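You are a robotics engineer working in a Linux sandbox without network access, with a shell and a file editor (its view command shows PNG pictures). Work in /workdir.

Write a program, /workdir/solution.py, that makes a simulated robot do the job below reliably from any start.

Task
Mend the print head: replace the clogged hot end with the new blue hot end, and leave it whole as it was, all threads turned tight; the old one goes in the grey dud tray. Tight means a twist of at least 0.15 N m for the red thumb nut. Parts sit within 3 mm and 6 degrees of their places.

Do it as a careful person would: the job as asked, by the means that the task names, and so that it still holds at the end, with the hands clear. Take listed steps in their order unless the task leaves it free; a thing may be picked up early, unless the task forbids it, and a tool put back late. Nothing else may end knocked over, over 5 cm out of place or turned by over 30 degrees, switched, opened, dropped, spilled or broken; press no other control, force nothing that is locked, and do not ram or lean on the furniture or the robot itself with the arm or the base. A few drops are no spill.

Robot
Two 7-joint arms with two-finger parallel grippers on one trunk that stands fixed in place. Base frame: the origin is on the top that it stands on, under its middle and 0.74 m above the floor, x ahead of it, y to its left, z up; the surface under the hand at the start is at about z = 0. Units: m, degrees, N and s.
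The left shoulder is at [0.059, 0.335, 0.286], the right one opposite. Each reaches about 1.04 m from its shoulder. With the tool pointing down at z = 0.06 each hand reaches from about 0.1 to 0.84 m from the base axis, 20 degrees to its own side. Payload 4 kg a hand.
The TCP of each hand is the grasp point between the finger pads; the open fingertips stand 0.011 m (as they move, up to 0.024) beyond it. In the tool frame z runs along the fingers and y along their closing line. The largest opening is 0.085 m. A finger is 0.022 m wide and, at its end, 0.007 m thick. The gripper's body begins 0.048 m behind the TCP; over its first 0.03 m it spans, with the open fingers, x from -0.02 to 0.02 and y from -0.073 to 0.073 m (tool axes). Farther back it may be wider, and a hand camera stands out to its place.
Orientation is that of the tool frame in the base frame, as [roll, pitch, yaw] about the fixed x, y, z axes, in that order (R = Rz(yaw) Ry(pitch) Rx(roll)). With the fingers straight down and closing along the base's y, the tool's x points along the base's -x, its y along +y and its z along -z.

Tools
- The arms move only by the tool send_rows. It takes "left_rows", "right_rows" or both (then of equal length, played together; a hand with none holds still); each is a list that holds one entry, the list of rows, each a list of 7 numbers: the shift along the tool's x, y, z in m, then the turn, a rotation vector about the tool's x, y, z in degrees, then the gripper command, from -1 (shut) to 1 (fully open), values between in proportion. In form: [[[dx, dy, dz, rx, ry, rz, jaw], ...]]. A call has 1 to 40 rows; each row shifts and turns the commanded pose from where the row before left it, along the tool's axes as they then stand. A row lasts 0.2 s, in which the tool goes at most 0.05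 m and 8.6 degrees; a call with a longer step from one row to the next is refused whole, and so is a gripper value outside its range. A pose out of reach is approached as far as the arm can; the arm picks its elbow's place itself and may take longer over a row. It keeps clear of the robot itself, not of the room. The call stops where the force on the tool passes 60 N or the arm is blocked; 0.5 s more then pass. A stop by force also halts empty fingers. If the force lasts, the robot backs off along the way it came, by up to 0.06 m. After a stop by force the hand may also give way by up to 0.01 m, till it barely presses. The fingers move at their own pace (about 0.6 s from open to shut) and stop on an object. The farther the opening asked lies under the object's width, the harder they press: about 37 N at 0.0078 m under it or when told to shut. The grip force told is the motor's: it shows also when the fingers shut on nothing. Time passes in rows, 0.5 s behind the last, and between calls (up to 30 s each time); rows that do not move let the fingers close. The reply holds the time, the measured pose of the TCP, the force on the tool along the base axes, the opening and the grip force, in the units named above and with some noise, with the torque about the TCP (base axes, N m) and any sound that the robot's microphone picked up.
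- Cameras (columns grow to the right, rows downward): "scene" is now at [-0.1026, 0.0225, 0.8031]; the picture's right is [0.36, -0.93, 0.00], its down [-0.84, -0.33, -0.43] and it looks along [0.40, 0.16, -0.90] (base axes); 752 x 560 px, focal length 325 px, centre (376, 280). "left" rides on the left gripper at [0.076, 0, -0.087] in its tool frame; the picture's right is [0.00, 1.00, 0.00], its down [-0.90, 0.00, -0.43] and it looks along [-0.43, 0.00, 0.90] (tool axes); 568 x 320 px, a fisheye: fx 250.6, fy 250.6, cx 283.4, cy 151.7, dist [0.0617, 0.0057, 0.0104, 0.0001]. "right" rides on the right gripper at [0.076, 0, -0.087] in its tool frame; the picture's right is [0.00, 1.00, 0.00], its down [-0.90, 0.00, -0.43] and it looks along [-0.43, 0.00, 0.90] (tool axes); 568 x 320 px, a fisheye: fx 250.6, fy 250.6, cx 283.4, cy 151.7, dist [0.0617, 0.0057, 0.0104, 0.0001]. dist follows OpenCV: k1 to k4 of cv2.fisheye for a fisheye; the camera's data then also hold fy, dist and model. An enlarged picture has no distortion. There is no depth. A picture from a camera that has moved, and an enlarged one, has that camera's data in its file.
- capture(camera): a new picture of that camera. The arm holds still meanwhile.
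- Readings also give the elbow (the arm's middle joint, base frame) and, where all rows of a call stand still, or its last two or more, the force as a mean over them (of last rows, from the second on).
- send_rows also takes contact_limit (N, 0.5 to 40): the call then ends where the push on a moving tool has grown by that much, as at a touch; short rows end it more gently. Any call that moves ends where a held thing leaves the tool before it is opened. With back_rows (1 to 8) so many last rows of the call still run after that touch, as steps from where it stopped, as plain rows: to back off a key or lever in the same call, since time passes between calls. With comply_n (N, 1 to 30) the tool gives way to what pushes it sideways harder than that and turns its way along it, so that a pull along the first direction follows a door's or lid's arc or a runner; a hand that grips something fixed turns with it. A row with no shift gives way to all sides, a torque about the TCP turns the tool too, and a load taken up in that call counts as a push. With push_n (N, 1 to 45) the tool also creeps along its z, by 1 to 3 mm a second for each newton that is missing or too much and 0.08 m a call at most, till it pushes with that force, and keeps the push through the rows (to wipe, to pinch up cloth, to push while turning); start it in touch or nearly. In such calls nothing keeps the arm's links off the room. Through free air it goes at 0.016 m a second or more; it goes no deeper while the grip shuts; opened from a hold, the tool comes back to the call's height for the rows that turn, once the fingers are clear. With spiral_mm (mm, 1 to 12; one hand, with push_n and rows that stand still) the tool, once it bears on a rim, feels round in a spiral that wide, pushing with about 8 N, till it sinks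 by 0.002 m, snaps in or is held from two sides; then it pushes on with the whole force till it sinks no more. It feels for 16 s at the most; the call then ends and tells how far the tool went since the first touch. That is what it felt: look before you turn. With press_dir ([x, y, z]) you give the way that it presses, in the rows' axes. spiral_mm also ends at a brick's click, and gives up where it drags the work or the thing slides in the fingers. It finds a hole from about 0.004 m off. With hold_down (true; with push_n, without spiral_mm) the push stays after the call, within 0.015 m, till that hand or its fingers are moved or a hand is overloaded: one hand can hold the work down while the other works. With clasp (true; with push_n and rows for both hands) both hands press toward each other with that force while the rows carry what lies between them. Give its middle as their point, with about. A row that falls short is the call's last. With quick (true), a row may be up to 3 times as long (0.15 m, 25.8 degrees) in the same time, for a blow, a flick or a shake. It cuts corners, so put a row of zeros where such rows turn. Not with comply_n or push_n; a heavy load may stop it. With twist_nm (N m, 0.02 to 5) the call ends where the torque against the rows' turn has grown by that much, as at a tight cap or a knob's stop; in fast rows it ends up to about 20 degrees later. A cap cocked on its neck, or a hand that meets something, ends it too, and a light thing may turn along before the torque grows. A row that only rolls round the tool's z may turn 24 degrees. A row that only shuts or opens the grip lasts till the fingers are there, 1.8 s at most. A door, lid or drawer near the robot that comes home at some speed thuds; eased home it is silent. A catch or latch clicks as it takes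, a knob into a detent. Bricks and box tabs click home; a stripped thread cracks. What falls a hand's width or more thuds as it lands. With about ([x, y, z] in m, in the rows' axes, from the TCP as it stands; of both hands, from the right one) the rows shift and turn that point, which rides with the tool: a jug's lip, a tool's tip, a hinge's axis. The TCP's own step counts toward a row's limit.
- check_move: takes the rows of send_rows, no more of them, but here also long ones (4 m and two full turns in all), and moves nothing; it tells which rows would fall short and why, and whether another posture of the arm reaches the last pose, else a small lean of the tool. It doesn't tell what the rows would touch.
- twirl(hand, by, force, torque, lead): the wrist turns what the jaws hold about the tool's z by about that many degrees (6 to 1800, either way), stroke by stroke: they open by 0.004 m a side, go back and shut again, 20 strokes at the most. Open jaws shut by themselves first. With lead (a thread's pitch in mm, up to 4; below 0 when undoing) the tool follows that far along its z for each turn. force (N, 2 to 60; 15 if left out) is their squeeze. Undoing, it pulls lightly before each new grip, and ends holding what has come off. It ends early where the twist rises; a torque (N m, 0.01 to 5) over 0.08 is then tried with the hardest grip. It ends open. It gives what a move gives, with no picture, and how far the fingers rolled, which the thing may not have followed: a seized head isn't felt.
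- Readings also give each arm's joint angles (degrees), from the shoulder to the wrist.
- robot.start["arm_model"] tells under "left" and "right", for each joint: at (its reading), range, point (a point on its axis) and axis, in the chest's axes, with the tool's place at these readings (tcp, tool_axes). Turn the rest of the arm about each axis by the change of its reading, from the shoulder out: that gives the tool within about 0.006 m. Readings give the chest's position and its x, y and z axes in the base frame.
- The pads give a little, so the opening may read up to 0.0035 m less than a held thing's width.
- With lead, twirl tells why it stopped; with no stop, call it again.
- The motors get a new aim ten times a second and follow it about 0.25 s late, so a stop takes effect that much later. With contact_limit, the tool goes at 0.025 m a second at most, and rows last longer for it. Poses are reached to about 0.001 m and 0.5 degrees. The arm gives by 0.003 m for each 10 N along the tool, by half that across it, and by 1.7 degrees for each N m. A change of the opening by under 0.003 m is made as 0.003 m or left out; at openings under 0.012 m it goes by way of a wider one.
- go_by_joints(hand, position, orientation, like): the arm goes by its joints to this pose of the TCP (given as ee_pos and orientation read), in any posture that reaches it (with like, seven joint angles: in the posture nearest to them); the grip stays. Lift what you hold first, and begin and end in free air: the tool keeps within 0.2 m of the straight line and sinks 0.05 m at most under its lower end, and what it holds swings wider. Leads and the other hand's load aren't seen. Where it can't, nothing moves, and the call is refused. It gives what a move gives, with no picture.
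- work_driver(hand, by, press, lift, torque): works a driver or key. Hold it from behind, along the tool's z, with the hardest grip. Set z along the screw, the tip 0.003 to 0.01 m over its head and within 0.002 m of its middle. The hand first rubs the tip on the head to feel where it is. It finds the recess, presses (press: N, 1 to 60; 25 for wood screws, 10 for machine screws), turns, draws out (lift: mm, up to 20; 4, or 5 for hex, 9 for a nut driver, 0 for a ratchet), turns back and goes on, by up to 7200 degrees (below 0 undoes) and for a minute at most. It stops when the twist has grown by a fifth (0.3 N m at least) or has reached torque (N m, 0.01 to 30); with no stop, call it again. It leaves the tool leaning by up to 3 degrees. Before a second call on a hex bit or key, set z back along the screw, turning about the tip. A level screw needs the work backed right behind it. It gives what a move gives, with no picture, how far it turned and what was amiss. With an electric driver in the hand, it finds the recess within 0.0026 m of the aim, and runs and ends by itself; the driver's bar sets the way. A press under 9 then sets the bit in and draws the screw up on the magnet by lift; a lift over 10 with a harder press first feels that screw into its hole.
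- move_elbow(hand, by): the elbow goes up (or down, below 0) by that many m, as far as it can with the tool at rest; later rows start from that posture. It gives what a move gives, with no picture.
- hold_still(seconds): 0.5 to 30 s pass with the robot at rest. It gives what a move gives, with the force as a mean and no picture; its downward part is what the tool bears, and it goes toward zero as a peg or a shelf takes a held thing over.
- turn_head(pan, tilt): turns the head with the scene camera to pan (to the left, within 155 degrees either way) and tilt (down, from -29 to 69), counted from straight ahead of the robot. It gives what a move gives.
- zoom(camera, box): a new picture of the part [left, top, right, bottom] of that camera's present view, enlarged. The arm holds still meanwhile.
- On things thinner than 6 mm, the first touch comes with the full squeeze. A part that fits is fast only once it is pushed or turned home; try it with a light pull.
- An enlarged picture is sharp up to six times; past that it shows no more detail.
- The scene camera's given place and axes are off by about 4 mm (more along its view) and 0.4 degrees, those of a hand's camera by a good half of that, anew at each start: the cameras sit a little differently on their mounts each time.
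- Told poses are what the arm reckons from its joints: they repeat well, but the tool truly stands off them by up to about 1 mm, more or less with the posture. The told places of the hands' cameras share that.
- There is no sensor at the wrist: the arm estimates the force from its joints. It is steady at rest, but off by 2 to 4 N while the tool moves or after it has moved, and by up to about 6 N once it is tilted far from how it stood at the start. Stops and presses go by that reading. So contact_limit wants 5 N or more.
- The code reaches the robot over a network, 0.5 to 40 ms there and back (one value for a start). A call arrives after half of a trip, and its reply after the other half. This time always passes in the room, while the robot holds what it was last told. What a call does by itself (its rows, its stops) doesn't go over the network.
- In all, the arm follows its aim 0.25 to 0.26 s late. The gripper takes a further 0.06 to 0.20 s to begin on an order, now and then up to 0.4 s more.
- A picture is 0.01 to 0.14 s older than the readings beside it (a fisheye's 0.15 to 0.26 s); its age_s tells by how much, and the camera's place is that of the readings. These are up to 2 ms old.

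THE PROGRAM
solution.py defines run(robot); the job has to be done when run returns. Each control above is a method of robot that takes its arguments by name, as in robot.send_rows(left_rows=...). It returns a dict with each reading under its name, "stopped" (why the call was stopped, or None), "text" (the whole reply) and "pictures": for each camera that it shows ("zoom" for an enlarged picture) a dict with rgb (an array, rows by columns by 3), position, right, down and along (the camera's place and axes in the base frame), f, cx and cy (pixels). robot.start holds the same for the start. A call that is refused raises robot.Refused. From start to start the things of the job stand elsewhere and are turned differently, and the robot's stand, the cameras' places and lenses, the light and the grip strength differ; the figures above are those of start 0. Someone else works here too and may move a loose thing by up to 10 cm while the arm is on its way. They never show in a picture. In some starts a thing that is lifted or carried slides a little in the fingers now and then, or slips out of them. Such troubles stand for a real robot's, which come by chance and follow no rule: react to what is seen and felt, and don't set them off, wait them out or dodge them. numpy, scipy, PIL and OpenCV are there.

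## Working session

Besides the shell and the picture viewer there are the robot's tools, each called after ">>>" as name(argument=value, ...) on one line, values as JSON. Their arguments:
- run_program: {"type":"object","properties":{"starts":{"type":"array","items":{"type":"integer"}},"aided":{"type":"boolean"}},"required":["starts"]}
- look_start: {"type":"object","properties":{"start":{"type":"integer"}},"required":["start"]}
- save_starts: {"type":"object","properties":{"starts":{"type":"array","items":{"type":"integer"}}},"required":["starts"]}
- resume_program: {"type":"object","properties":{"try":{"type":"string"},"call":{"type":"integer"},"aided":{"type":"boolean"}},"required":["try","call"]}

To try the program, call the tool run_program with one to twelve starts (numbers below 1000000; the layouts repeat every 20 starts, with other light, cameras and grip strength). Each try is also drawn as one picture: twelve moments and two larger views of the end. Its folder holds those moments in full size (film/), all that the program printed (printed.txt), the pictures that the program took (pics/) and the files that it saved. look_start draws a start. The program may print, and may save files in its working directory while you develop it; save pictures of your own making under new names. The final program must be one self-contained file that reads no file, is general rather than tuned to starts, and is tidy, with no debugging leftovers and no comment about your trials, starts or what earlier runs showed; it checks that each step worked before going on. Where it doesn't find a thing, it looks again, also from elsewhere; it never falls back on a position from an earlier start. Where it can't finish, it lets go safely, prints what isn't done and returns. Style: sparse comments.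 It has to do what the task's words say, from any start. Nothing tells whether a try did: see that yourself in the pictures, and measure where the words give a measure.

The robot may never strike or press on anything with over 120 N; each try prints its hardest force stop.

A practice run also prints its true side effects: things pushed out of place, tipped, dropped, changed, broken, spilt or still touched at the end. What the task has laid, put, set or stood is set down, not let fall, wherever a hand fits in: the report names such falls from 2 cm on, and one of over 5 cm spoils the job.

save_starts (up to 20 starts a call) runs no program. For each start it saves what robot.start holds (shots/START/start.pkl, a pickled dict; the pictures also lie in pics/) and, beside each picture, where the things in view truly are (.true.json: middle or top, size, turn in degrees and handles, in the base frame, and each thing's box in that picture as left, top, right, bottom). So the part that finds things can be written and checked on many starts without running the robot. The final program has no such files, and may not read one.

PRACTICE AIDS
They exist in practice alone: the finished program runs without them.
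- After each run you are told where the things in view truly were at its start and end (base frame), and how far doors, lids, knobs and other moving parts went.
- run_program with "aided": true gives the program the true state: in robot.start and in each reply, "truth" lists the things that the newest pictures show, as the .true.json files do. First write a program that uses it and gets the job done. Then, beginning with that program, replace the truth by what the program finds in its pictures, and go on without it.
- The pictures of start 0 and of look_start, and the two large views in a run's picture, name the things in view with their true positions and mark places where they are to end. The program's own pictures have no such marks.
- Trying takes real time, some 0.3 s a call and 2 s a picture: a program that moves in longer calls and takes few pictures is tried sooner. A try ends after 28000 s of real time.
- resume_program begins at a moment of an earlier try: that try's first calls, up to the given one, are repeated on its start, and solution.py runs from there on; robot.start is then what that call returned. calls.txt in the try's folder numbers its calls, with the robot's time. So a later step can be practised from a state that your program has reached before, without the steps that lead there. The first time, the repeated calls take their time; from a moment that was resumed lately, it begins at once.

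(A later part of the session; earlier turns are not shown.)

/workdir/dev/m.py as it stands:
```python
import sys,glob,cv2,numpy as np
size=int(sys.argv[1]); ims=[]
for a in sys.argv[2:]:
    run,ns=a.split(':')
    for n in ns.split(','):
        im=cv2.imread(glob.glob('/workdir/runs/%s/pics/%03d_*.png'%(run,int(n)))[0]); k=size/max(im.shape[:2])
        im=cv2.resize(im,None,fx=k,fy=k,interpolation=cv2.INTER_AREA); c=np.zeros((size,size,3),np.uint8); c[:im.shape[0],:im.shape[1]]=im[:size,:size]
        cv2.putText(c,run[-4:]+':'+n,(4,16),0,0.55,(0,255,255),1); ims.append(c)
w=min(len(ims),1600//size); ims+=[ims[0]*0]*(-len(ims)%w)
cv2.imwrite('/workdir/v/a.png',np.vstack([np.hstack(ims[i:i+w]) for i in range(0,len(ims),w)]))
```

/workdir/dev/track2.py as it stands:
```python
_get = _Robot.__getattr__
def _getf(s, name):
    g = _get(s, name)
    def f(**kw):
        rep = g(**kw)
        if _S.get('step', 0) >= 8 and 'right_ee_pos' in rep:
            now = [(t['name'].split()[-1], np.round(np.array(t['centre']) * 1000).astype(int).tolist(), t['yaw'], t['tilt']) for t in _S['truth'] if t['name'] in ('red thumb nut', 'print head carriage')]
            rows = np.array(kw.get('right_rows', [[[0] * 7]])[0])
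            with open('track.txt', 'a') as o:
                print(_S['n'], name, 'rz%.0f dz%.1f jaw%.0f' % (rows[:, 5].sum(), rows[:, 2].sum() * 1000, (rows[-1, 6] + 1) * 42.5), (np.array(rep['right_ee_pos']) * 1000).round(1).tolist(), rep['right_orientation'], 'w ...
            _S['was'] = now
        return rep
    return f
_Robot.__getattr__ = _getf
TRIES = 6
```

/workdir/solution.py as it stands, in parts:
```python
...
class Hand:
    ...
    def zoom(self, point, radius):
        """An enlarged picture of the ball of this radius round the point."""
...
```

```bash
cd /workdir && python dev/m.py 400 043_start2129:348,351,359,363,428,432,435,438
```

```text
Traceback (most recent call last):
  File "/workdir/dev/m.py", line 6, in <module>
    im=cv2.imread(glob.glob('/workdir/runs/%s/pics/%03d_*.png'%(run,int(n)))[0]); k=size/max(im.shape[:2])
                  ~~~~~~~~~~~~~~~~~~~~~~~~~~~~~~~~~~~~~~~~~~~~~~~~~~~~~~~~~~^^^
IndexError: list index out of range
```

View /workdir/v/a.png

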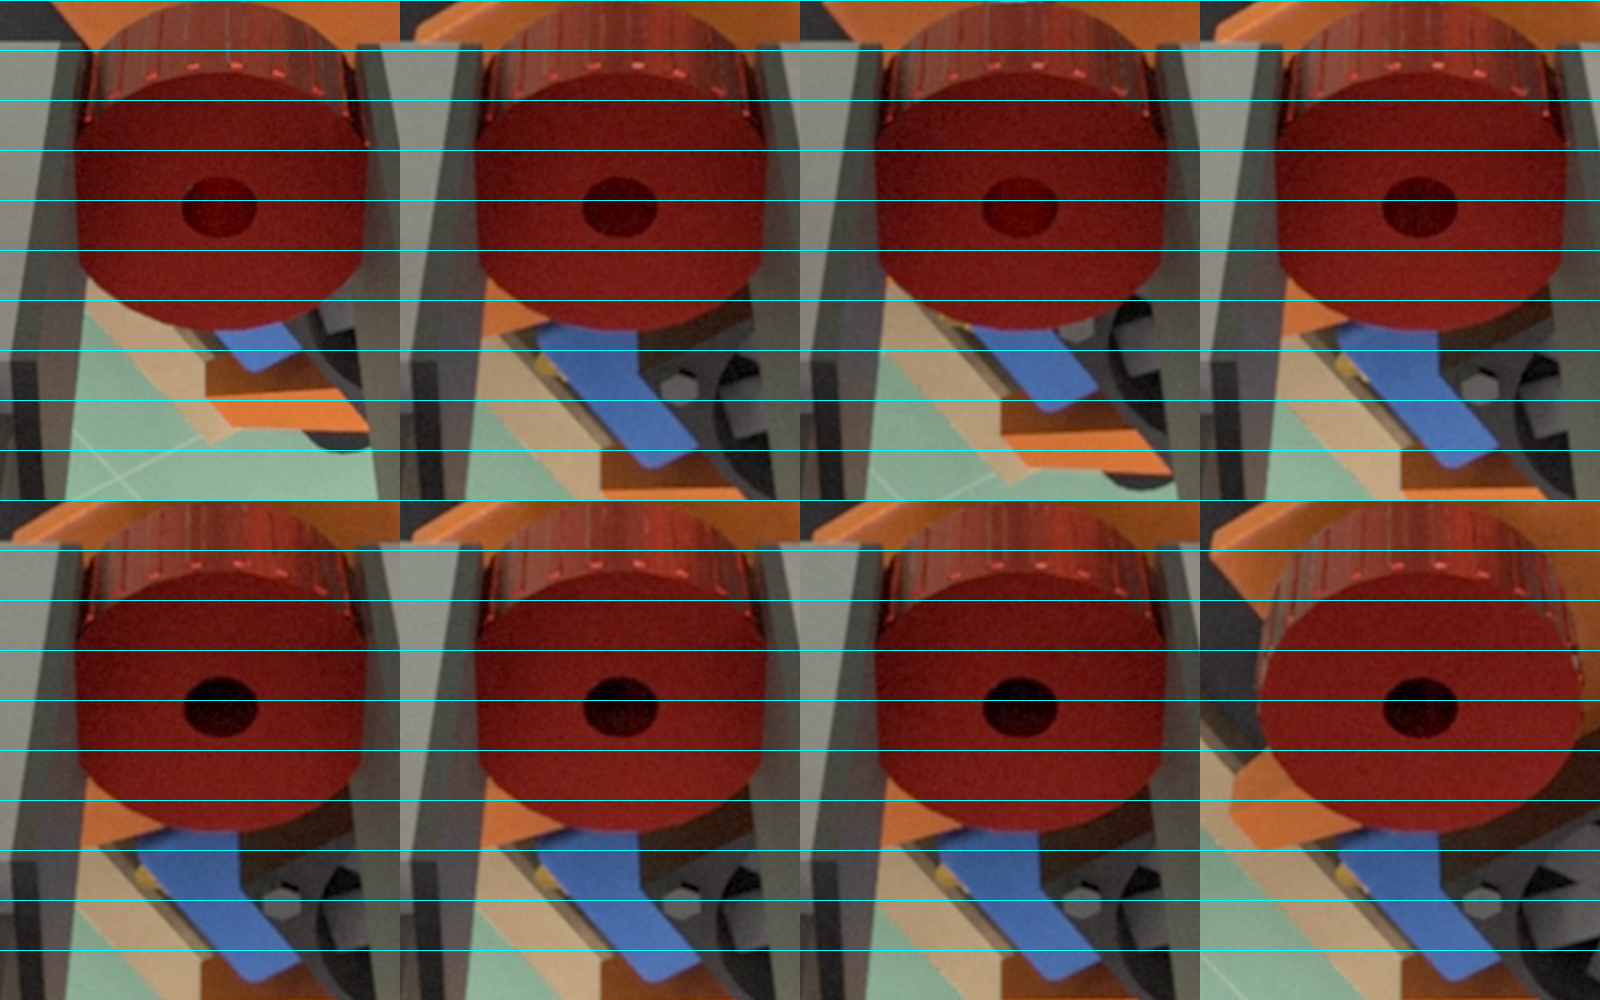

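```bash
cd /workdir
cat > dev/probe.py <<'E'
import numpy as np
def show(tag, r):
    t = r.get('truth') or []
    t = t.get('things', t) if isinstance(t, dict) else t
    print(tag, r.get('right_ee_pos'), r.get('right_orientation'), r.get('right_gripper_width'), r.get('right_wrist_force'), r.get('right_torque'), r.get('stopped'),
          [(x['name'].split()[-1], x['centre'], x['yaw'], x['tilt']) for x in t if x['name'] in ('red thumb nut', 'print head carriage', 'orange fan shroud')])
def run(robot):
    print(robot.start['text'][-400:])
    show('start', robot.start)
    show('still', robot.hold_still(seconds=0.5))
    show('zoom', robot.zoom(camera='right', box=[184, 20, 384, 220]))
    show('scene', robot.capture(camera='scene'))
E
cp dev/probe.py solution.py
```

```text
(no output)
```

>>> resume_program(try="043_start2129", call=412, aided=true)

```text
start 2129: the program ran to its end; ended at 750 s after 3 calls; force stops 0; side effects: none; picture: runs/044_start2129/film.png
truly, at the start (base frame, m): new blue hot end middle [0.387, -0.317, 0.021], turned 95.0 degrees; orange fan shroud middle [0.319, -0.12, 0.054], turned -90.0 degrees; red thumb nut middle [0.33, -0.08, 0.065], turned -90.0 degrees; red thumb nut middle [0.33, -0.16, 0.065], turned -90.0 degrees; clogged hot end middle [0.326, -0.12, 0.041], turned -90.0 degrees; dud tray top [0.385, 0.055, 0.014], turned -90.0 degrees; print head leaflet middle [0.621, -0.157, 0.133], turned -89.0 degrees; grey dud tray middle [0.385, 0.055, 0.023], turned -90.0 degrees; print head carriage middle [0.346, -0.12, 0.044], turned -90.0 degrees; print head board middle [0.35, -0.12, 0.015], turned -90.0 degrees
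truly, at the end (base frame, m): new blue hot end middle [0.326, -0.121, 0.041], turned -90.0 degrees; orange fan shroud middle [0.32, -0.121, 0.054], turned -90.0 degrees; red thumb nut middle [0.354, -0.088, 0.037], turned -26.0 degrees; red thumb nut middle [0.33, -0.221, 0.019], turned 171.0 degrees; clogged hot end middle [0.385, 0.054, 0.025], turned -180.0 degrees; dud tray top [0.385, 0.055, 0.014], turned -90.0 degrees; print head carriage middle [0.346, -0.121, 0.044], turned -90.0 degrees; print head board middle [0.35, -0.12, 0.015], turned -90.0 degrees; grey dud tray middle [0.385, 0.055, 0.023], turned -90.0 degrees; print head leaflet middle [0.621, -0.157, 0.133], turned -89.0 degrees
e: [0.68, 0.83, -2.03]
right_torque: [-0.03, 0.34, 0.04]
right_gripper_width: 0.0205
right_grip_force: 0.1
right_joint angles: [35.4, 27.3, -9.3, 118.1, 7.1, 35.2, 80.8]
right_elbow: [0.2203, -0.223, 0.66]
right joints allow a turn about the tool's z of: [330.0, -150.0]
chest position: [0.0, -0.0, 0.2858]
chest axes: [[1.0, 0.0, 0.0], [0.0, 1.0, 0.0], [0.0, 0.0, 1.0]]
head pan, tilt: [-27.1, 65.2]
start [0.3313, -0.08, 0.094] [-179.9, -0.2, 130.2] 0.0205 [0.8, 0.8, -2.0] [-0.03, 0.34, 0.04] None [('shroud', [0.32, -0.121, 0.054], -90.0, 0), ('nut', [0.354, -0.088, 0.037], -26.0, 90), ('nut', [0.33, -0.221, 0.019], 171.0, 0), ('carriage', [0.346, -0.121, 0.044], -90.0, 0)]
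still [0.3313, -0.08, 0.094] [-179.9, -0.2, 130.2] 0.0205 [0.8, 0.8, -2.0] [-0.04, 0.33, 0.04] None [('shroud', [0.32, -0.121, 0.054], -90.0, 0), ('nut', [0.354, -0.088, 0.037], -26.0, 90), ('nut', [0.33, -0.221, 0.019], 171.0, 0), ('carriage', [0.346, -0.121, 0.044], -90.0, 0)]
zoom None None None None None None [('shroud', [0.32, -0.121, 0.054], -90.0, 0), ('nut', [0.354, -0.088, 0.037], -26.0, 90), ('nut', [0.33, -0.221, 0.019], 171.0, 0), ('carriage', [0.346, -0.121, 0.044], -90.0, 0)]
scene None None None None None None [('shroud', [0.32, -0.121, 0.054], -90.0, 0), ('nut', [0.354, -0.088, 0.037], -26.0, 90), ('nut', [0.33, -0.221, 0.019], 171.0, 0), ('carriage', [0.346, -0.121, 0.044], -90.0, 0)]
```

```bash
cd /workdir
cat > dev/probe.py <<'E'
import numpy as np
def show(tag, r):
    t = r.get('truth') or []
    t = t.get('things', t) if isinstance(t, dict) else t
    print(tag, r.get('right_ee_pos'), r.get('right_orientation'), r.get('right_gripper_width'), r.get('right_grip_force'), r.get('right_wrist_force'), r.get('stopped'),
          [(x['name'].split()[-1], x['centre'], x['yaw'], x['tilt']) for x in t if x['name'] in ('red thumb nut', 'print head carriage')])
def run(robot):
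    show('start', robot.start)
    robot.hold_still(seconds=0.5)
    robot.zoom(camera='right', box=[224, 40, 344, 160])
    robot.zoom(camera='scene', box=[290, 215, 380, 305])
E
cp dev/probe.py solution.py
```

```text
(no output)
```

>>> resume_program(try="043_start2129", call=374, aided=true)

```text
start 2129: the program ran to its end; ended at 668 s after 3 calls; force stops 0; side effects: ph nut0 is still touched; picture: runs/045_start2129/film.png
truly, at the start (base frame, m): new blue hot end middle [0.387, -0.317, 0.021], turned 95.0 degrees; orange fan shroud middle [0.319, -0.12, 0.054], turned -90.0 degrees; red thumb nut middle [0.33, -0.08, 0.065], turned -90.0 degrees; red thumb nut middle [0.33, -0.16, 0.065], turned -90.0 degrees; clogged hot end middle [0.326, -0.12, 0.041], turned -90.0 degrees; dud tray top [0.385, 0.055, 0.014], turned -90.0 degrees; print head leaflet middle [0.621, -0.157, 0.133], turned -89.0 degrees; grey dud tray middle [0.385, 0.055, 0.023], turned -90.0 degrees; print head carriage middle [0.346, -0.12, 0.044], turned -90.0 degrees; print head board middle [0.35, -0.12, 0.015], turned -90.0 degrees
truly, at the end (base frame, m): new blue hot end middle [0.326, -0.121, 0.041], turned -90.0 degrees; orange fan shroud middle [0.32, -0.121, 0.054], turned -90.0 degrees; red thumb nut middle [0.332, -0.079, 0.074], turned 153.0 degrees; red thumb nut middle [0.33, -0.221, 0.019], turned 171.0 degrees; clogged hot end middle [0.385, 0.054, 0.025], turned -180.0 degrees; dud tray top [0.385, 0.055, 0.014], turned -90.0 degrees; print head carriage middle [0.346, -0.121, 0.044], turned -90.0 degrees; print head board middle [0.35, -0.12, 0.015], turned -90.0 degrees; grey dud tray middle [0.385, 0.055, 0.023], turned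 -90.0 degrees; print head leaflet middle [0.621, -0.157, 0.133], turned -89.0 degrees
start [0.3328, -0.0785, 0.0947] [180.0, 0.1, 40.4] 0.0221 34.5 [0.8, -0.1, -0.1] stopped in row 4 (right hand): the force on the tool changed by as much as was asked; the commanded pose now lies on the row's line, as far along as the tool got [('nut', [0.332, -0.079, 0.073], 153.0, 0), ('nut', [0.33, -0.221, 0.019], 171.0, 0), ('carriage', [0.346, -0.121, 0.044], -90.0, 0)]
```

```bash
cd /workdir
cp dev/probe.py solution.py; ls runs/045_start2129/pics
```

```text
425_zoom.json
425_zoom.png
426_zoom.json
426_zoom.png
```

>>> resume_program(try="043_start2129", call=375, aided=true)

```text
start 2129: the program ran to its end; ended at 669 s after 3 calls; force stops 0; side effects: none; picture: runs/046_start2129/film.png
truly, at the start (base frame, m): new blue hot end middle [0.387, -0.317, 0.021], turned 95.0 degrees; orange fan shroud middle [0.319, -0.12, 0.054], turned -90.0 degrees; red thumb nut middle [0.33, -0.08, 0.065], turned -90.0 degrees; red thumb nut middle [0.33, -0.16, 0.065], turned -90.0 degrees; clogged hot end middle [0.326, -0.12, 0.041], turned -90.0 degrees; dud tray top [0.385, 0.055, 0.014], turned -90.0 degrees; print head leaflet middle [0.621, -0.157, 0.133], turned -89.0 degrees; grey dud tray middle [0.385, 0.055, 0.023], turned -90.0 degrees; print head carriage middle [0.346, -0.12, 0.044], turned -90.0 degrees; print head board middle [0.35, -0.12, 0.015], turned -90.0 degrees
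truly, at the end (base frame, m): new blue hot end middle [0.326, -0.121, 0.041], turned -90.0 degrees; orange fan shroud middle [0.32, -0.121, 0.054], turned -90.0 degrees; red thumb nut middle [0.354, -0.088, 0.037], turned -26.0 degrees; red thumb nut middle [0.33, -0.221, 0.019], turned 171.0 degrees; clogged hot end middle [0.385, 0.054, 0.025], turned -180.0 degrees; dud tray top [0.385, 0.055, 0.014], turned -90.0 degrees; print head carriage middle [0.346, -0.121, 0.044], turned -90.0 degrees; print head board middle [0.35, -0.12, 0.015], turned -90.0 degrees; grey dud tray middle [0.385, 0.055, 0.023], turned -90.0 degrees; print head leaflet middle [0.621, -0.157, 0.133], turned -89.0 degrees
start [0.3328, -0.0787, 0.0947] [-180.0, 0.1, 40.4] 0.0391 0.1 [0.5, 0.2, -0.9] None [('nut', [0.354, -0.088, 0.037], -26.0, 90), ('nut', [0.33, -0.221, 0.019], 171.0, 0), ('carriage', [0.346, -0.121, 0.044], -90.0, 0)]
```

```bash
cd /workdir
sed -n 120,170p dev/hook.py; grep -n "def fingertip" -A6 src/*.py; sed -n 1,30p src/a_model.py; python dev/build.py dev dev/track2.py last=8
```

```text
    if _STATE:
        for k in ('correction', 'gains', 'mat', 'head', 'tray', 'leaflet_foot'): setattr(s, k, _STATE[k])
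        s.clutter = [Solid(c, None) for c in _STATE['clutter']]; s.tight = {s.parts[i] for i in _STATE['tight']}; s.undone = {s.parts[i] for i in _STATE.get('undone', [0, 1])}
        for p, q in zip(s.parts, _STATE['poses']): p.pose = q
        s.hand.mount = _STATE['mount']; s.hand.opening = _STATE['opening']
Job.__init__ = _initf
_run = run
def run(robot):
    if _STATE: _S['n'] = _STATE['call']
    try: _run(_Robot(robot))
    except Exception:
        _log(_tb.format_exc()); print(_tb.format_exc()[-700:])
    _log('end real %.0f' % (_time.time() - _S['t0']))
src/a_model.py:183:def fingertip(width):
src/a_model.py-184-    """How far the fingertips stand beyond the TCP."""
src/a_model.py-185-    return np.sqrt(57 ** 2 - (width / 2 - 7) ** 2) - 33.6
src/a_model.py-186-
src/a_model.py-187-
src/a_model.py-188-def fingers(width):
src/a_model.py-189-    tip, half = fingertip(width), width / 2
"""Replace the clogged hot end of a print head. Lengths are in mm, angles in degrees."""
import contextlib
import functools
import itertools
from collections import namedtuple

import cv2
import numpy as np
from scipy.ndimage import maximum_filter1d
from scipy.optimize import least_squares
from scipy.spatial import ConvexHull
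from scipy.spatial.transform import Rotation

X, Y, Z = np.eye(3)
inv = np.linalg.inv


class Trouble(Exception):
    """A step went wrong and can be tried again."""


class Barred(Trouble):
    """A part cannot be seen or gripped where it lies."""


class Unfinished(Exception):
    """A step could not be done."""


def frame(p=(0, 0, 0), yaw=0.0, pitch=0.0, roll=0.0):
1525 lines
```

>>> run_program(starts=[2129], aided=true)

```text
start 2129: the program ran to its end; ended at 676 s after 373 calls; force stops 0; side effects: none; picture: runs/047_start2129/film.png
truly, at the start (base frame, m): new blue hot end middle [0.387, -0.317, 0.021], turned 95.0 degrees; orange fan shroud middle [0.319, -0.12, 0.054], turned -90.0 degrees; red thumb nut middle [0.33, -0.08, 0.065], turned -90.0 degrees; red thumb nut middle [0.33, -0.16, 0.065], turned -90.0 degrees; clogged hot end middle [0.326, -0.12, 0.041], turned -90.0 degrees; dud tray top [0.385, 0.055, 0.014], turned -90.0 degrees; print head leaflet middle [0.621, -0.157, 0.133], turned -89.0 degrees; grey dud tray middle [0.385, 0.055, 0.023], turned -90.0 degrees; print head carriage middle [0.346, -0.12, 0.044], turned -90.0 degrees; print head board middle [0.35, -0.12, 0.015], turned -90.0 degrees
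truly, at the end (base frame, m): new blue hot end middle [0.327, -0.121, 0.041], turned -89.0 degrees; orange fan shroud middle [0.32, -0.12, 0.054], turned -89.0 degrees; red thumb nut middle [0.306, -0.02, 0.019], turned 173.0 degrees; red thumb nut middle [0.33, -0.22, 0.019], turned -167.0 degrees; clogged hot end middle [0.385, 0.055, 0.025], turned -180.0 degrees; dud tray top [0.385, 0.055, 0.014], turned -90.0 degrees; print head carriage middle [0.346, -0.12, 0.044], turned -90.0 degrees; print head board middle [0.35, -0.12, 0.015], turned -90.0 degrees; grey dud tray middle [0.385, 0.055, 0.023], turned -90.0 degrees; print head leaflet middle [0.621, -0.157, 0.133], turned -89.0 degrees
Not done: screw the left nut tight; screw the right nut tight; check the dud tray
```

```bash
cd /workdir
ls runs/047_start2129 | grep state; grep "calibrate\|feel_top\|=insert\|look_at_held\|=lower\|=locate\|find_posts" runs/047_start2129/log.txt | cut -c1-190; tail -32 runs/047_start2129/track.txt | cut -c1-130
```

```text
state0_call0.pkl
state1_call31.pkl
state2_call100.pkl
state3_call169.pkl
state4_call203.pkl
state5_call210.pkl
state6_call216.pkl
state7_call250.pkl
state8_call304.pkl
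  20    33   =calibrate corr 1.6 -1.2 -3.9 ypr 0.0 0.1 0.1 head 330.4 -120.0 0.0 ypr -0.0 0.0 0.0 err [0.4 0.  0.5] Tyaw 0.0 Ttilt 0 
  23    42   =feel_top 75.21 
  27    46   =calibrate corr 1.2 -0.3 -5.0 ypr 0.1 0.1 0.2 head 330.3 -120.0 1.2 ypr -0.1 0.0 0.0 err [0.4 0.  1.7] Tyaw 0.0 Ttilt 0 
  37    57   =locate left nut 330.4 -80.0 70.2 ypr 9.2 0.0 0.0 err [0.4 0.  1.7] Tyaw 0.0 Ttilt 0 
  91   195    =lower [ 1.4  0.6 -0.6] at [ 305.   -20.    42.4 -277.6    0.     0. ] j[  72.   38.   29.  117.  -33.   33. -117.] 
 100   213   =locate left nut 306.2 -19.9 23.2 ypr -7.5 0.0 0.0 err [0.2 0.1 0.7] Tyaw -97.0 Ttilt 0 
 107   219   =locate right nut 331.1 -160.3 70.2 ypr 0.3 0.0 0.0 err [ 1.1 -0.3  1.7] Tyaw 0.0 Ttilt 0 
 161   360    =lower [ 0.7  0.2 -0.4] at [ 330.  -220.    42.4 -280.3    0.     0. ] j[ 36.  30.  19. 135. -30.  19. -91.] 
 169   375   =locate right nut 330.8 -219.6 23.2 ypr 8.4 0.0 0.0 err [0.8 0.4 0.7] Tyaw -77.0 Ttilt 0 
 176   385   =locate fan shroud 331.1 -120.4 58.2 ypr 0.3 0.0 0.0 err [1.1 0.6 1.2] Tyaw 0.0 Ttilt 0 
 194   410    =lower [ 0.9 -0.6 -0.3] at [ 436.  -234.4   53.1 -179.6    0.     0. ] j[ 34.  36.  28. 117. -29.  34.  14.] 
 203   422   =locate fan shroud 436.7 -235.3 27.2 ypr 0.2 0.0 0.0 err [ 0.7 -0.4  1.2] Tyaw 0.0 Ttilt 0 
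 210   434   =locate left nut 306.2 -20.0 23.2 ypr -6.8 0.0 0.0 err [ 0.2 -0.   0.7] Tyaw -97.0 Ttilt 0 
 216   440   =locate right nut 330.7 -219.6 23.2 ypr 16.5 0.0 0.0 err [0.7 0.4 0.7] Tyaw -77.0 Ttilt 0 
 223   449   =locate clogged hot end 331.2 -120.5 42.2 ypr 0.2 0.0 0.0 err [-1.3  0.5  1.2] Tyaw 0.0 Ttilt 0 
 243   477   =lower [-0.2  0.5  0.2] at [385.4  71.9  48.4 -90.    0.    0. ] j[53. 45.  3. 91. -3. 44. 41.] 
 250   485   =locate clogged hot end 385.5 51.9 26.2 ypr -90.4 0.0 0.0 err [0.5 2.4 1.2] Tyaw -90.0 Ttilt 0 cpu 3
 263   511   =locate new hot end 383.6 -317.3 22.2 ypr -174.7 0.0 0.0 err [1.1 0.2 1.2] Tyaw -175.0 Ttilt 0 cpu 5
 272   537   =find_posts rel 0.5 -0.5 0.0 ypr 0.5 0.0 0.0 
 284   552   =look_at_held 0.70 inhand 20.3 -0.4 -22.4 ypr -0.5 0.1 -0.0 err [2.  0.8 1.2] Tyaw -175.0 Ttilt 0 c1.00 
 290   561    =look_at_held 0.07 inhand 20.4 -0.4 -22.4 ypr -0.3 0.1 -0.0 err [-0.6 -0.3  1.4] Tyaw 1.0 Ttilt 0 c1.00 
 296   569   =insert dz 0.07 
 304   577   =locate new hot end 330.7 -120.4 42.2 ypr 0.2 0.0 0.0 err [-0.8  0.6  1.2] Tyaw 1.0 Ttilt 0 
 310   584   =locate fan shroud 468.9 -188.6 27.2 ypr 12.7 0.0 0.0 err [ 0.2 -0.   1.2] Tyaw 13.0 Ttilt 0 cpu 9
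 328   618    =lower [-0.2 -0.6 -0.3] at [ 426.5 -239.8   52.4  -77.2  -15.     0. ] j[ 36.  35.  14. 118.  13.  30.  68.] 
 337   630   =locate fan shroud 427.8 -245.5 27.2 ypr 12.9 0.0 0.0 err [1.1 0.1 1.2] Tyaw 13.0 Ttilt 0 
 343   638   =find_posts rel 0.4 -0.6 0.0 ypr 0.5 0.0 0.0 
 356   651   =look_at_held 1.36 inhand 1.2 -0.3 -26.0 ypr 90.0 0.1 0.2 err [ 0.7 -1.   0.5] Tyaw 13.0 Ttilt 0 c0.92 
 360   657    =look_at_held 0.65 inhand 0.7 -0.3 -25.6 ypr 90.0 0.1 0.2 err [-0.3  0.6  0.7] Tyaw 1.0 Ttilt 0 c0.88 
 363   663   =insert dz -0.39 
 371   672   =locate fan shroud 331.1 -120.0 58.2 ypr 0.5 0.0 0.0 err [ 0.1 -0.1  1.2] Tyaw 1.0 Ttilt 0 
335 send_rows rz0 dz19.5 jaw85 [463.2, -300.8, 113.2] [179.9, 0.2, -179.9] w84.9 [0.9, 1.4, -1.2]  
336 hold_still rz0 dz0.0 jaw42 [463.4, -300.6, 113.4] [180.0, 0.2, -179.9] w84.9 [0.8, 1.5, -1.2]  
338 send_rows rz0 dz-8.8 jaw85 [407.0, -79.7, 121.9] [-179.5, 0.0, -179.9] w84.9 [0.6, 0.8, -1.3]  
339 hold_still rz0 dz0.0 jaw42 [407.2, -80.1, 122.1] [-179.7, 0.0, -180.0] w84.9 [0.6, 0.6, -1.3]  
341 send_rows rz0 dz-0.0 jaw85 [407.0, -160.6, 122.5] [179.9, 0.2, -179.9] w84.9 [1.9, 1.3, -0.7]  
342 hold_still rz0 dz0.0 jaw42 [407.2, -160.8, 122.1] [-180.0, 0.2, -180.0] w84.9 [1.5, 1.4, -1.0]  
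344 send_rows rz77 dz50.8 jaw46 [427.5, -244.9, 70.7] [-179.6, -0.5, 102.6] w46.0 [0.1, 1.6, -2.2]  
345 send_rows rz-0 dz-0.2 jaw46 [427.3, -244.6, 70.6] [180.0, -0.1, 102.7] w46.0 [0.4, 0.9, -3.0]  
346 send_rows rz-0 dz-0.3 jaw46 [427.6, -244.6, 72.0] [180.0, -0.1, 102.7] w46.0 [0.6, 0.9, -1.5]  
347 send_rows rz-0 dz0.3 jaw46 [427.7, -245.0, 71.5] [-179.8, 0.1, 103.0] w46.0 [-1.0, 0.5, -1.8]  
348 send_rows rz0 dz0.1 jaw46 [427.8, -245.2, 71.2] [-179.8, 0.1, 103.0] w46.0 [-0.9, 0.6, -2.6]  
349 send_rows rz0 dz18.7 jaw46 [427.7, -246.3, 52.4] [179.9, -0.2, 103.0] w46.0 [0.1, 1.4, -1.2]  
350 send_rows rz0 dz-0.1 jaw46 [427.7, -246.3, 52.7] [179.9, -0.2, 103.0] w46.0 [0.0, 1.5, -1.2]  
351 send_rows rz0 dz0.1 jaw46 [427.8, -246.3, 52.7] [179.9, -0.2, 103.0] w46.0 [0.1, 1.5, -1.2]  
352 send_rows rz0 dz0.1 jaw46 [428.3, -245.3, 52.6] [179.9, 0.2, 103.0] w46.0 [0.5, 1.2, -1.3]  
353 send_rows rz0 dz0.0 jaw46 [428.4, -245.2, 52.7] [179.8, 0.2, 103.0] w46.0 [0.5, 1.1, -1.3]  
354 send_rows rz0 dz0.0 jaw0 [428.3, -245.2, 52.5] [179.9, 0.2, 102.9] w29.9 [0.0, 1.8, -1.5]  
355 hold_still rz0 dz0.0 jaw42 [428.3, -245.2, 52.5] [179.9, 0.2, 102.9] w29.9 [0.0, 1.7, -1.5]  
357 send_rows rz-0 dz-32.8 jaw0 [427.9, -245.3, 85.6] [-179.8, -0.1, 102.9] w29.9 [1.4, 2.2, -1.3]  
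358 send_rows rz12 dz-36.6 jaw0 [330.5, -119.6, 122.2] [179.7, 0.1, 90.5] w29.9 [1.4, 1.1, -1.3]  
359 hold_still rz0 dz0.0 jaw42 [330.8, -119.6, 122.3] [179.7, 0.1, 90.6] w29.9 [1.3, 1.0, -1.3]  
361 send_rows rz0 dz23.5 jaw0 [330.9, -119.5, 98.8] [-179.8, -0.1, 90.1] w29.9 [2.6, 1.3, -1.6]  
362 send_rows rz-0 dz19.0 jaw0 [331.0, -119.5, 83.5] [-179.8, 0.0, 90.6] w29.9 [-0.5, 1.3, -0.8] STOP 
363 send_rows rz0 dz3.7 jaw0 [331.0, -119.4, 83.4] [179.9, 0.1, 90.6] w29.9 [-0.9, 1.4, -1.7] STOP 
364 send_rows rz0 dz0.0 jaw46 [331.0, -119.4, 83.3] [179.9, 0.1, 90.6] w46.0 [-1.0, 1.5, -2.2]  
365 send_rows rz-0 dz-18.7 jaw46 [331.1, -119.0, 102.5] [179.8, 0.1, 90.6] w46.0 [-0.4, 0.2, -1.8]  
366 send_rows rz-89 dz-38.3 jaw85 [366.7, -65.1, 140.2] [179.8, -0.1, 179.8] w84.9 [2.0, 2.7, -1.2]  
367 hold_still rz0 dz0.0 jaw42 [366.3, -65.2, 140.0] [179.8, -0.1, 179.8] w84.9 [2.0, 2.7, -1.2]  
369 send_rows rz-0 dz-0.9 jaw85 [367.4, -175.4, 141.2] [179.7, 0.0, 179.7] w84.9 [-0.8, 2.3, -1.5]  
370 hold_still rz0 dz0.0 jaw42 [367.6, -175.3, 141.3] [179.8, 0.0, -179.8] w84.9 [-0.9, 2.1, -1.1]  
372 send_rows rz-0 dz-9.2 jaw85 [367.0, -175.3, 150.9] [-179.8, -0.2, -179.8] w84.9 [1.3, 0.4, -2.7]  
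373 send_rows rz90 dz-110.3 jaw85 [330.0, -159.7, 261.0] [179.7, 0.0, 89.9] w84.9 [0.5, 0.1, -1.9]  
```

```bash
cd /workdir && cp dev/probe.py solution.py
```

```text
(no output)
```

>>> resume_program(try="043_start2129", call=372, aided=true)

```text
start 2129: the program ran to its end; ended at 664 s after 3 calls; force stops 0; side effects: ph nut0 is still touched; picture: runs/048_start2129/film.png
truly, at the start (base frame, m): new blue hot end middle [0.387, -0.317, 0.021], turned 95.0 degrees; orange fan shroud middle [0.319, -0.12, 0.054], turned -90.0 degrees; red thumb nut middle [0.33, -0.08, 0.065], turned -90.0 degrees; red thumb nut middle [0.33, -0.16, 0.065], turned -90.0 degrees; clogged hot end middle [0.326, -0.12, 0.041], turned -90.0 degrees; dud tray top [0.385, 0.055, 0.014], turned -90.0 degrees; print head leaflet middle [0.621, -0.157, 0.133], turned -89.0 degrees; grey dud tray middle [0.385, 0.055, 0.023], turned -90.0 degrees; print head carriage middle [0.346, -0.12, 0.044], turned -90.0 degrees; print head board middle [0.35, -0.12, 0.015], turned -90.0 degrees
truly, at the end (base frame, m): new blue hot end middle [0.326, -0.121, 0.041], turned -90.0 degrees; orange fan shroud middle [0.32, -0.121, 0.054], turned -90.0 degrees; red thumb nut middle [0.332, -0.079, 0.079], turned 153.0 degrees; red thumb nut middle [0.33, -0.221, 0.019], turned 171.0 degrees; clogged hot end middle [0.385, 0.054, 0.025], turned -180.0 degrees; dud tray top [0.385, 0.055, 0.014], turned -90.0 degrees; print head carriage middle [0.346, -0.121, 0.044], turned -90.0 degrees; print head board middle [0.35, -0.12, 0.015], turned -90.0 degrees; grey dud tray middle [0.385, 0.055, 0.023], turned -90.0 degrees; print head leaflet middle [0.621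, -0.157, 0.133], turned -89.0 degrees
start [0.3326, -0.0783, 0.1009] [180.0, 0.1, 40.4] 0.0221 34.5 [0.7, 1.1, -1.4] None [('nut', [0.332, -0.079, 0.08], 153.0, 0), ('nut', [0.33, -0.221, 0.019], 171.0, 0), ('carriage', [0.346, -0.121, 0.044], -90.0, 0)]
```

>>> resume_program(try="043_start2129", call=373, aided=true)

```text
start 2129: the program ran to its end; ended at 666 s after 3 calls; force stops 0; side effects: ph nut0 is still touched; picture: runs/049_start2129/film.png
truly, at the start (base frame, m): new blue hot end middle [0.387, -0.317, 0.021], turned 95.0 degrees; orange fan shroud middle [0.319, -0.12, 0.054], turned -90.0 degrees; red thumb nut middle [0.33, -0.08, 0.065], turned -90.0 degrees; red thumb nut middle [0.33, -0.16, 0.065], turned -90.0 degrees; clogged hot end middle [0.326, -0.12, 0.041], turned -90.0 degrees; dud tray top [0.385, 0.055, 0.014], turned -90.0 degrees; print head leaflet middle [0.621, -0.157, 0.133], turned -89.0 degrees; grey dud tray middle [0.385, 0.055, 0.023], turned -90.0 degrees; print head carriage middle [0.346, -0.12, 0.044], turned -90.0 degrees; print head board middle [0.35, -0.12, 0.015], turned -90.0 degrees
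truly, at the end (base frame, m): new blue hot end middle [0.326, -0.121, 0.041], turned -90.0 degrees; orange fan shroud middle [0.32, -0.121, 0.054], turned -90.0 degrees; red thumb nut middle [0.332, -0.079, 0.074], turned 153.0 degrees; red thumb nut middle [0.33, -0.221, 0.019], turned 171.0 degrees; clogged hot end middle [0.385, 0.054, 0.025], turned -180.0 degrees; dud tray top [0.385, 0.055, 0.014], turned -90.0 degrees; print head carriage middle [0.346, -0.121, 0.044], turned -90.0 degrees; print head board middle [0.35, -0.12, 0.015], turned -90.0 degrees; grey dud tray middle [0.385, 0.055, 0.023], turned -90.0 degrees; print head leaflet middle [0.621, -0.157, 0.133], turned -89.0 degrees
start [0.3326, -0.0785, 0.0947] [180.0, 0.1, 40.4] 0.0221 34.5 [0.6, 0.4, -0.1] stopped in row 6 (right hand): the force on the tool changed by as much as was asked; the commanded pose now lies on the row's line, as far along as the tool got [('nut', [0.332, -0.079, 0.073], 153.0, 0), ('nut', [0.33, -0.221, 0.019], 171.0, 0), ('carriage', [0.346, -0.121, 0.044], -90.0, 0)]
```

>>> resume_program(try="043_start2129", call=362, aided=true)

```text
start 2129: the program ran to its end; ended at 657 s after 3 calls; force stops 0; side effects: ph nut0 is still touched; picture: runs/050_start2129/film.png
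truly, at the start (base frame, m): new blue hot end middle [0.387, -0.317, 0.021], turned 95.0 degrees; orange fan shroud middle [0.319, -0.12, 0.054], turned -90.0 degrees; red thumb nut middle [0.33, -0.08, 0.065], turned -90.0 degrees; red thumb nut middle [0.33, -0.16, 0.065], turned -90.0 degrees; clogged hot end middle [0.326, -0.12, 0.041], turned -90.0 degrees; dud tray top [0.385, 0.055, 0.014], turned -90.0 degrees; print head leaflet middle [0.621, -0.157, 0.133], turned -89.0 degrees; grey dud tray middle [0.385, 0.055, 0.023], turned -90.0 degrees; print head carriage middle [0.346, -0.12, 0.044], turned -90.0 degrees; print head board middle [0.35, -0.12, 0.015], turned -90.0 degrees
truly, at the end (base frame, m): new blue hot end middle [0.326, -0.121, 0.041], turned -90.0 degrees; orange fan shroud middle [0.32, -0.121, 0.054], turned -90.0 degrees; red thumb nut middle [0.331, -0.079, 0.09], turned 153.0 degrees; red thumb nut middle [0.33, -0.221, 0.019], turned 171.0 degrees; clogged hot end middle [0.385, 0.054, 0.025], turned -180.0 degrees; dud tray top [0.385, 0.055, 0.014], turned -90.0 degrees; print head carriage middle [0.346, -0.121, 0.044], turned -90.0 degrees; print head board middle [0.35, -0.12, 0.015], turned -90.0 degrees; grey dud tray middle [0.385, 0.055, 0.023], turned -90.0 degrees; print head leaflet middle [0.621, -0.157, 0.133], turned -89.0 degrees
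start [0.3317, -0.0792, 0.1107] [-179.8, 0.0, 40.2] 0.0221 34.5 [1.2, 1.7, -1.2] None [('nut', [0.331, -0.079, 0.089], 153.0, 0), ('nut', [0.33, -0.221, 0.019], 171.0, 0), ('carriage', [0.346, -0.121, 0.044], -90.0, 0)]
```

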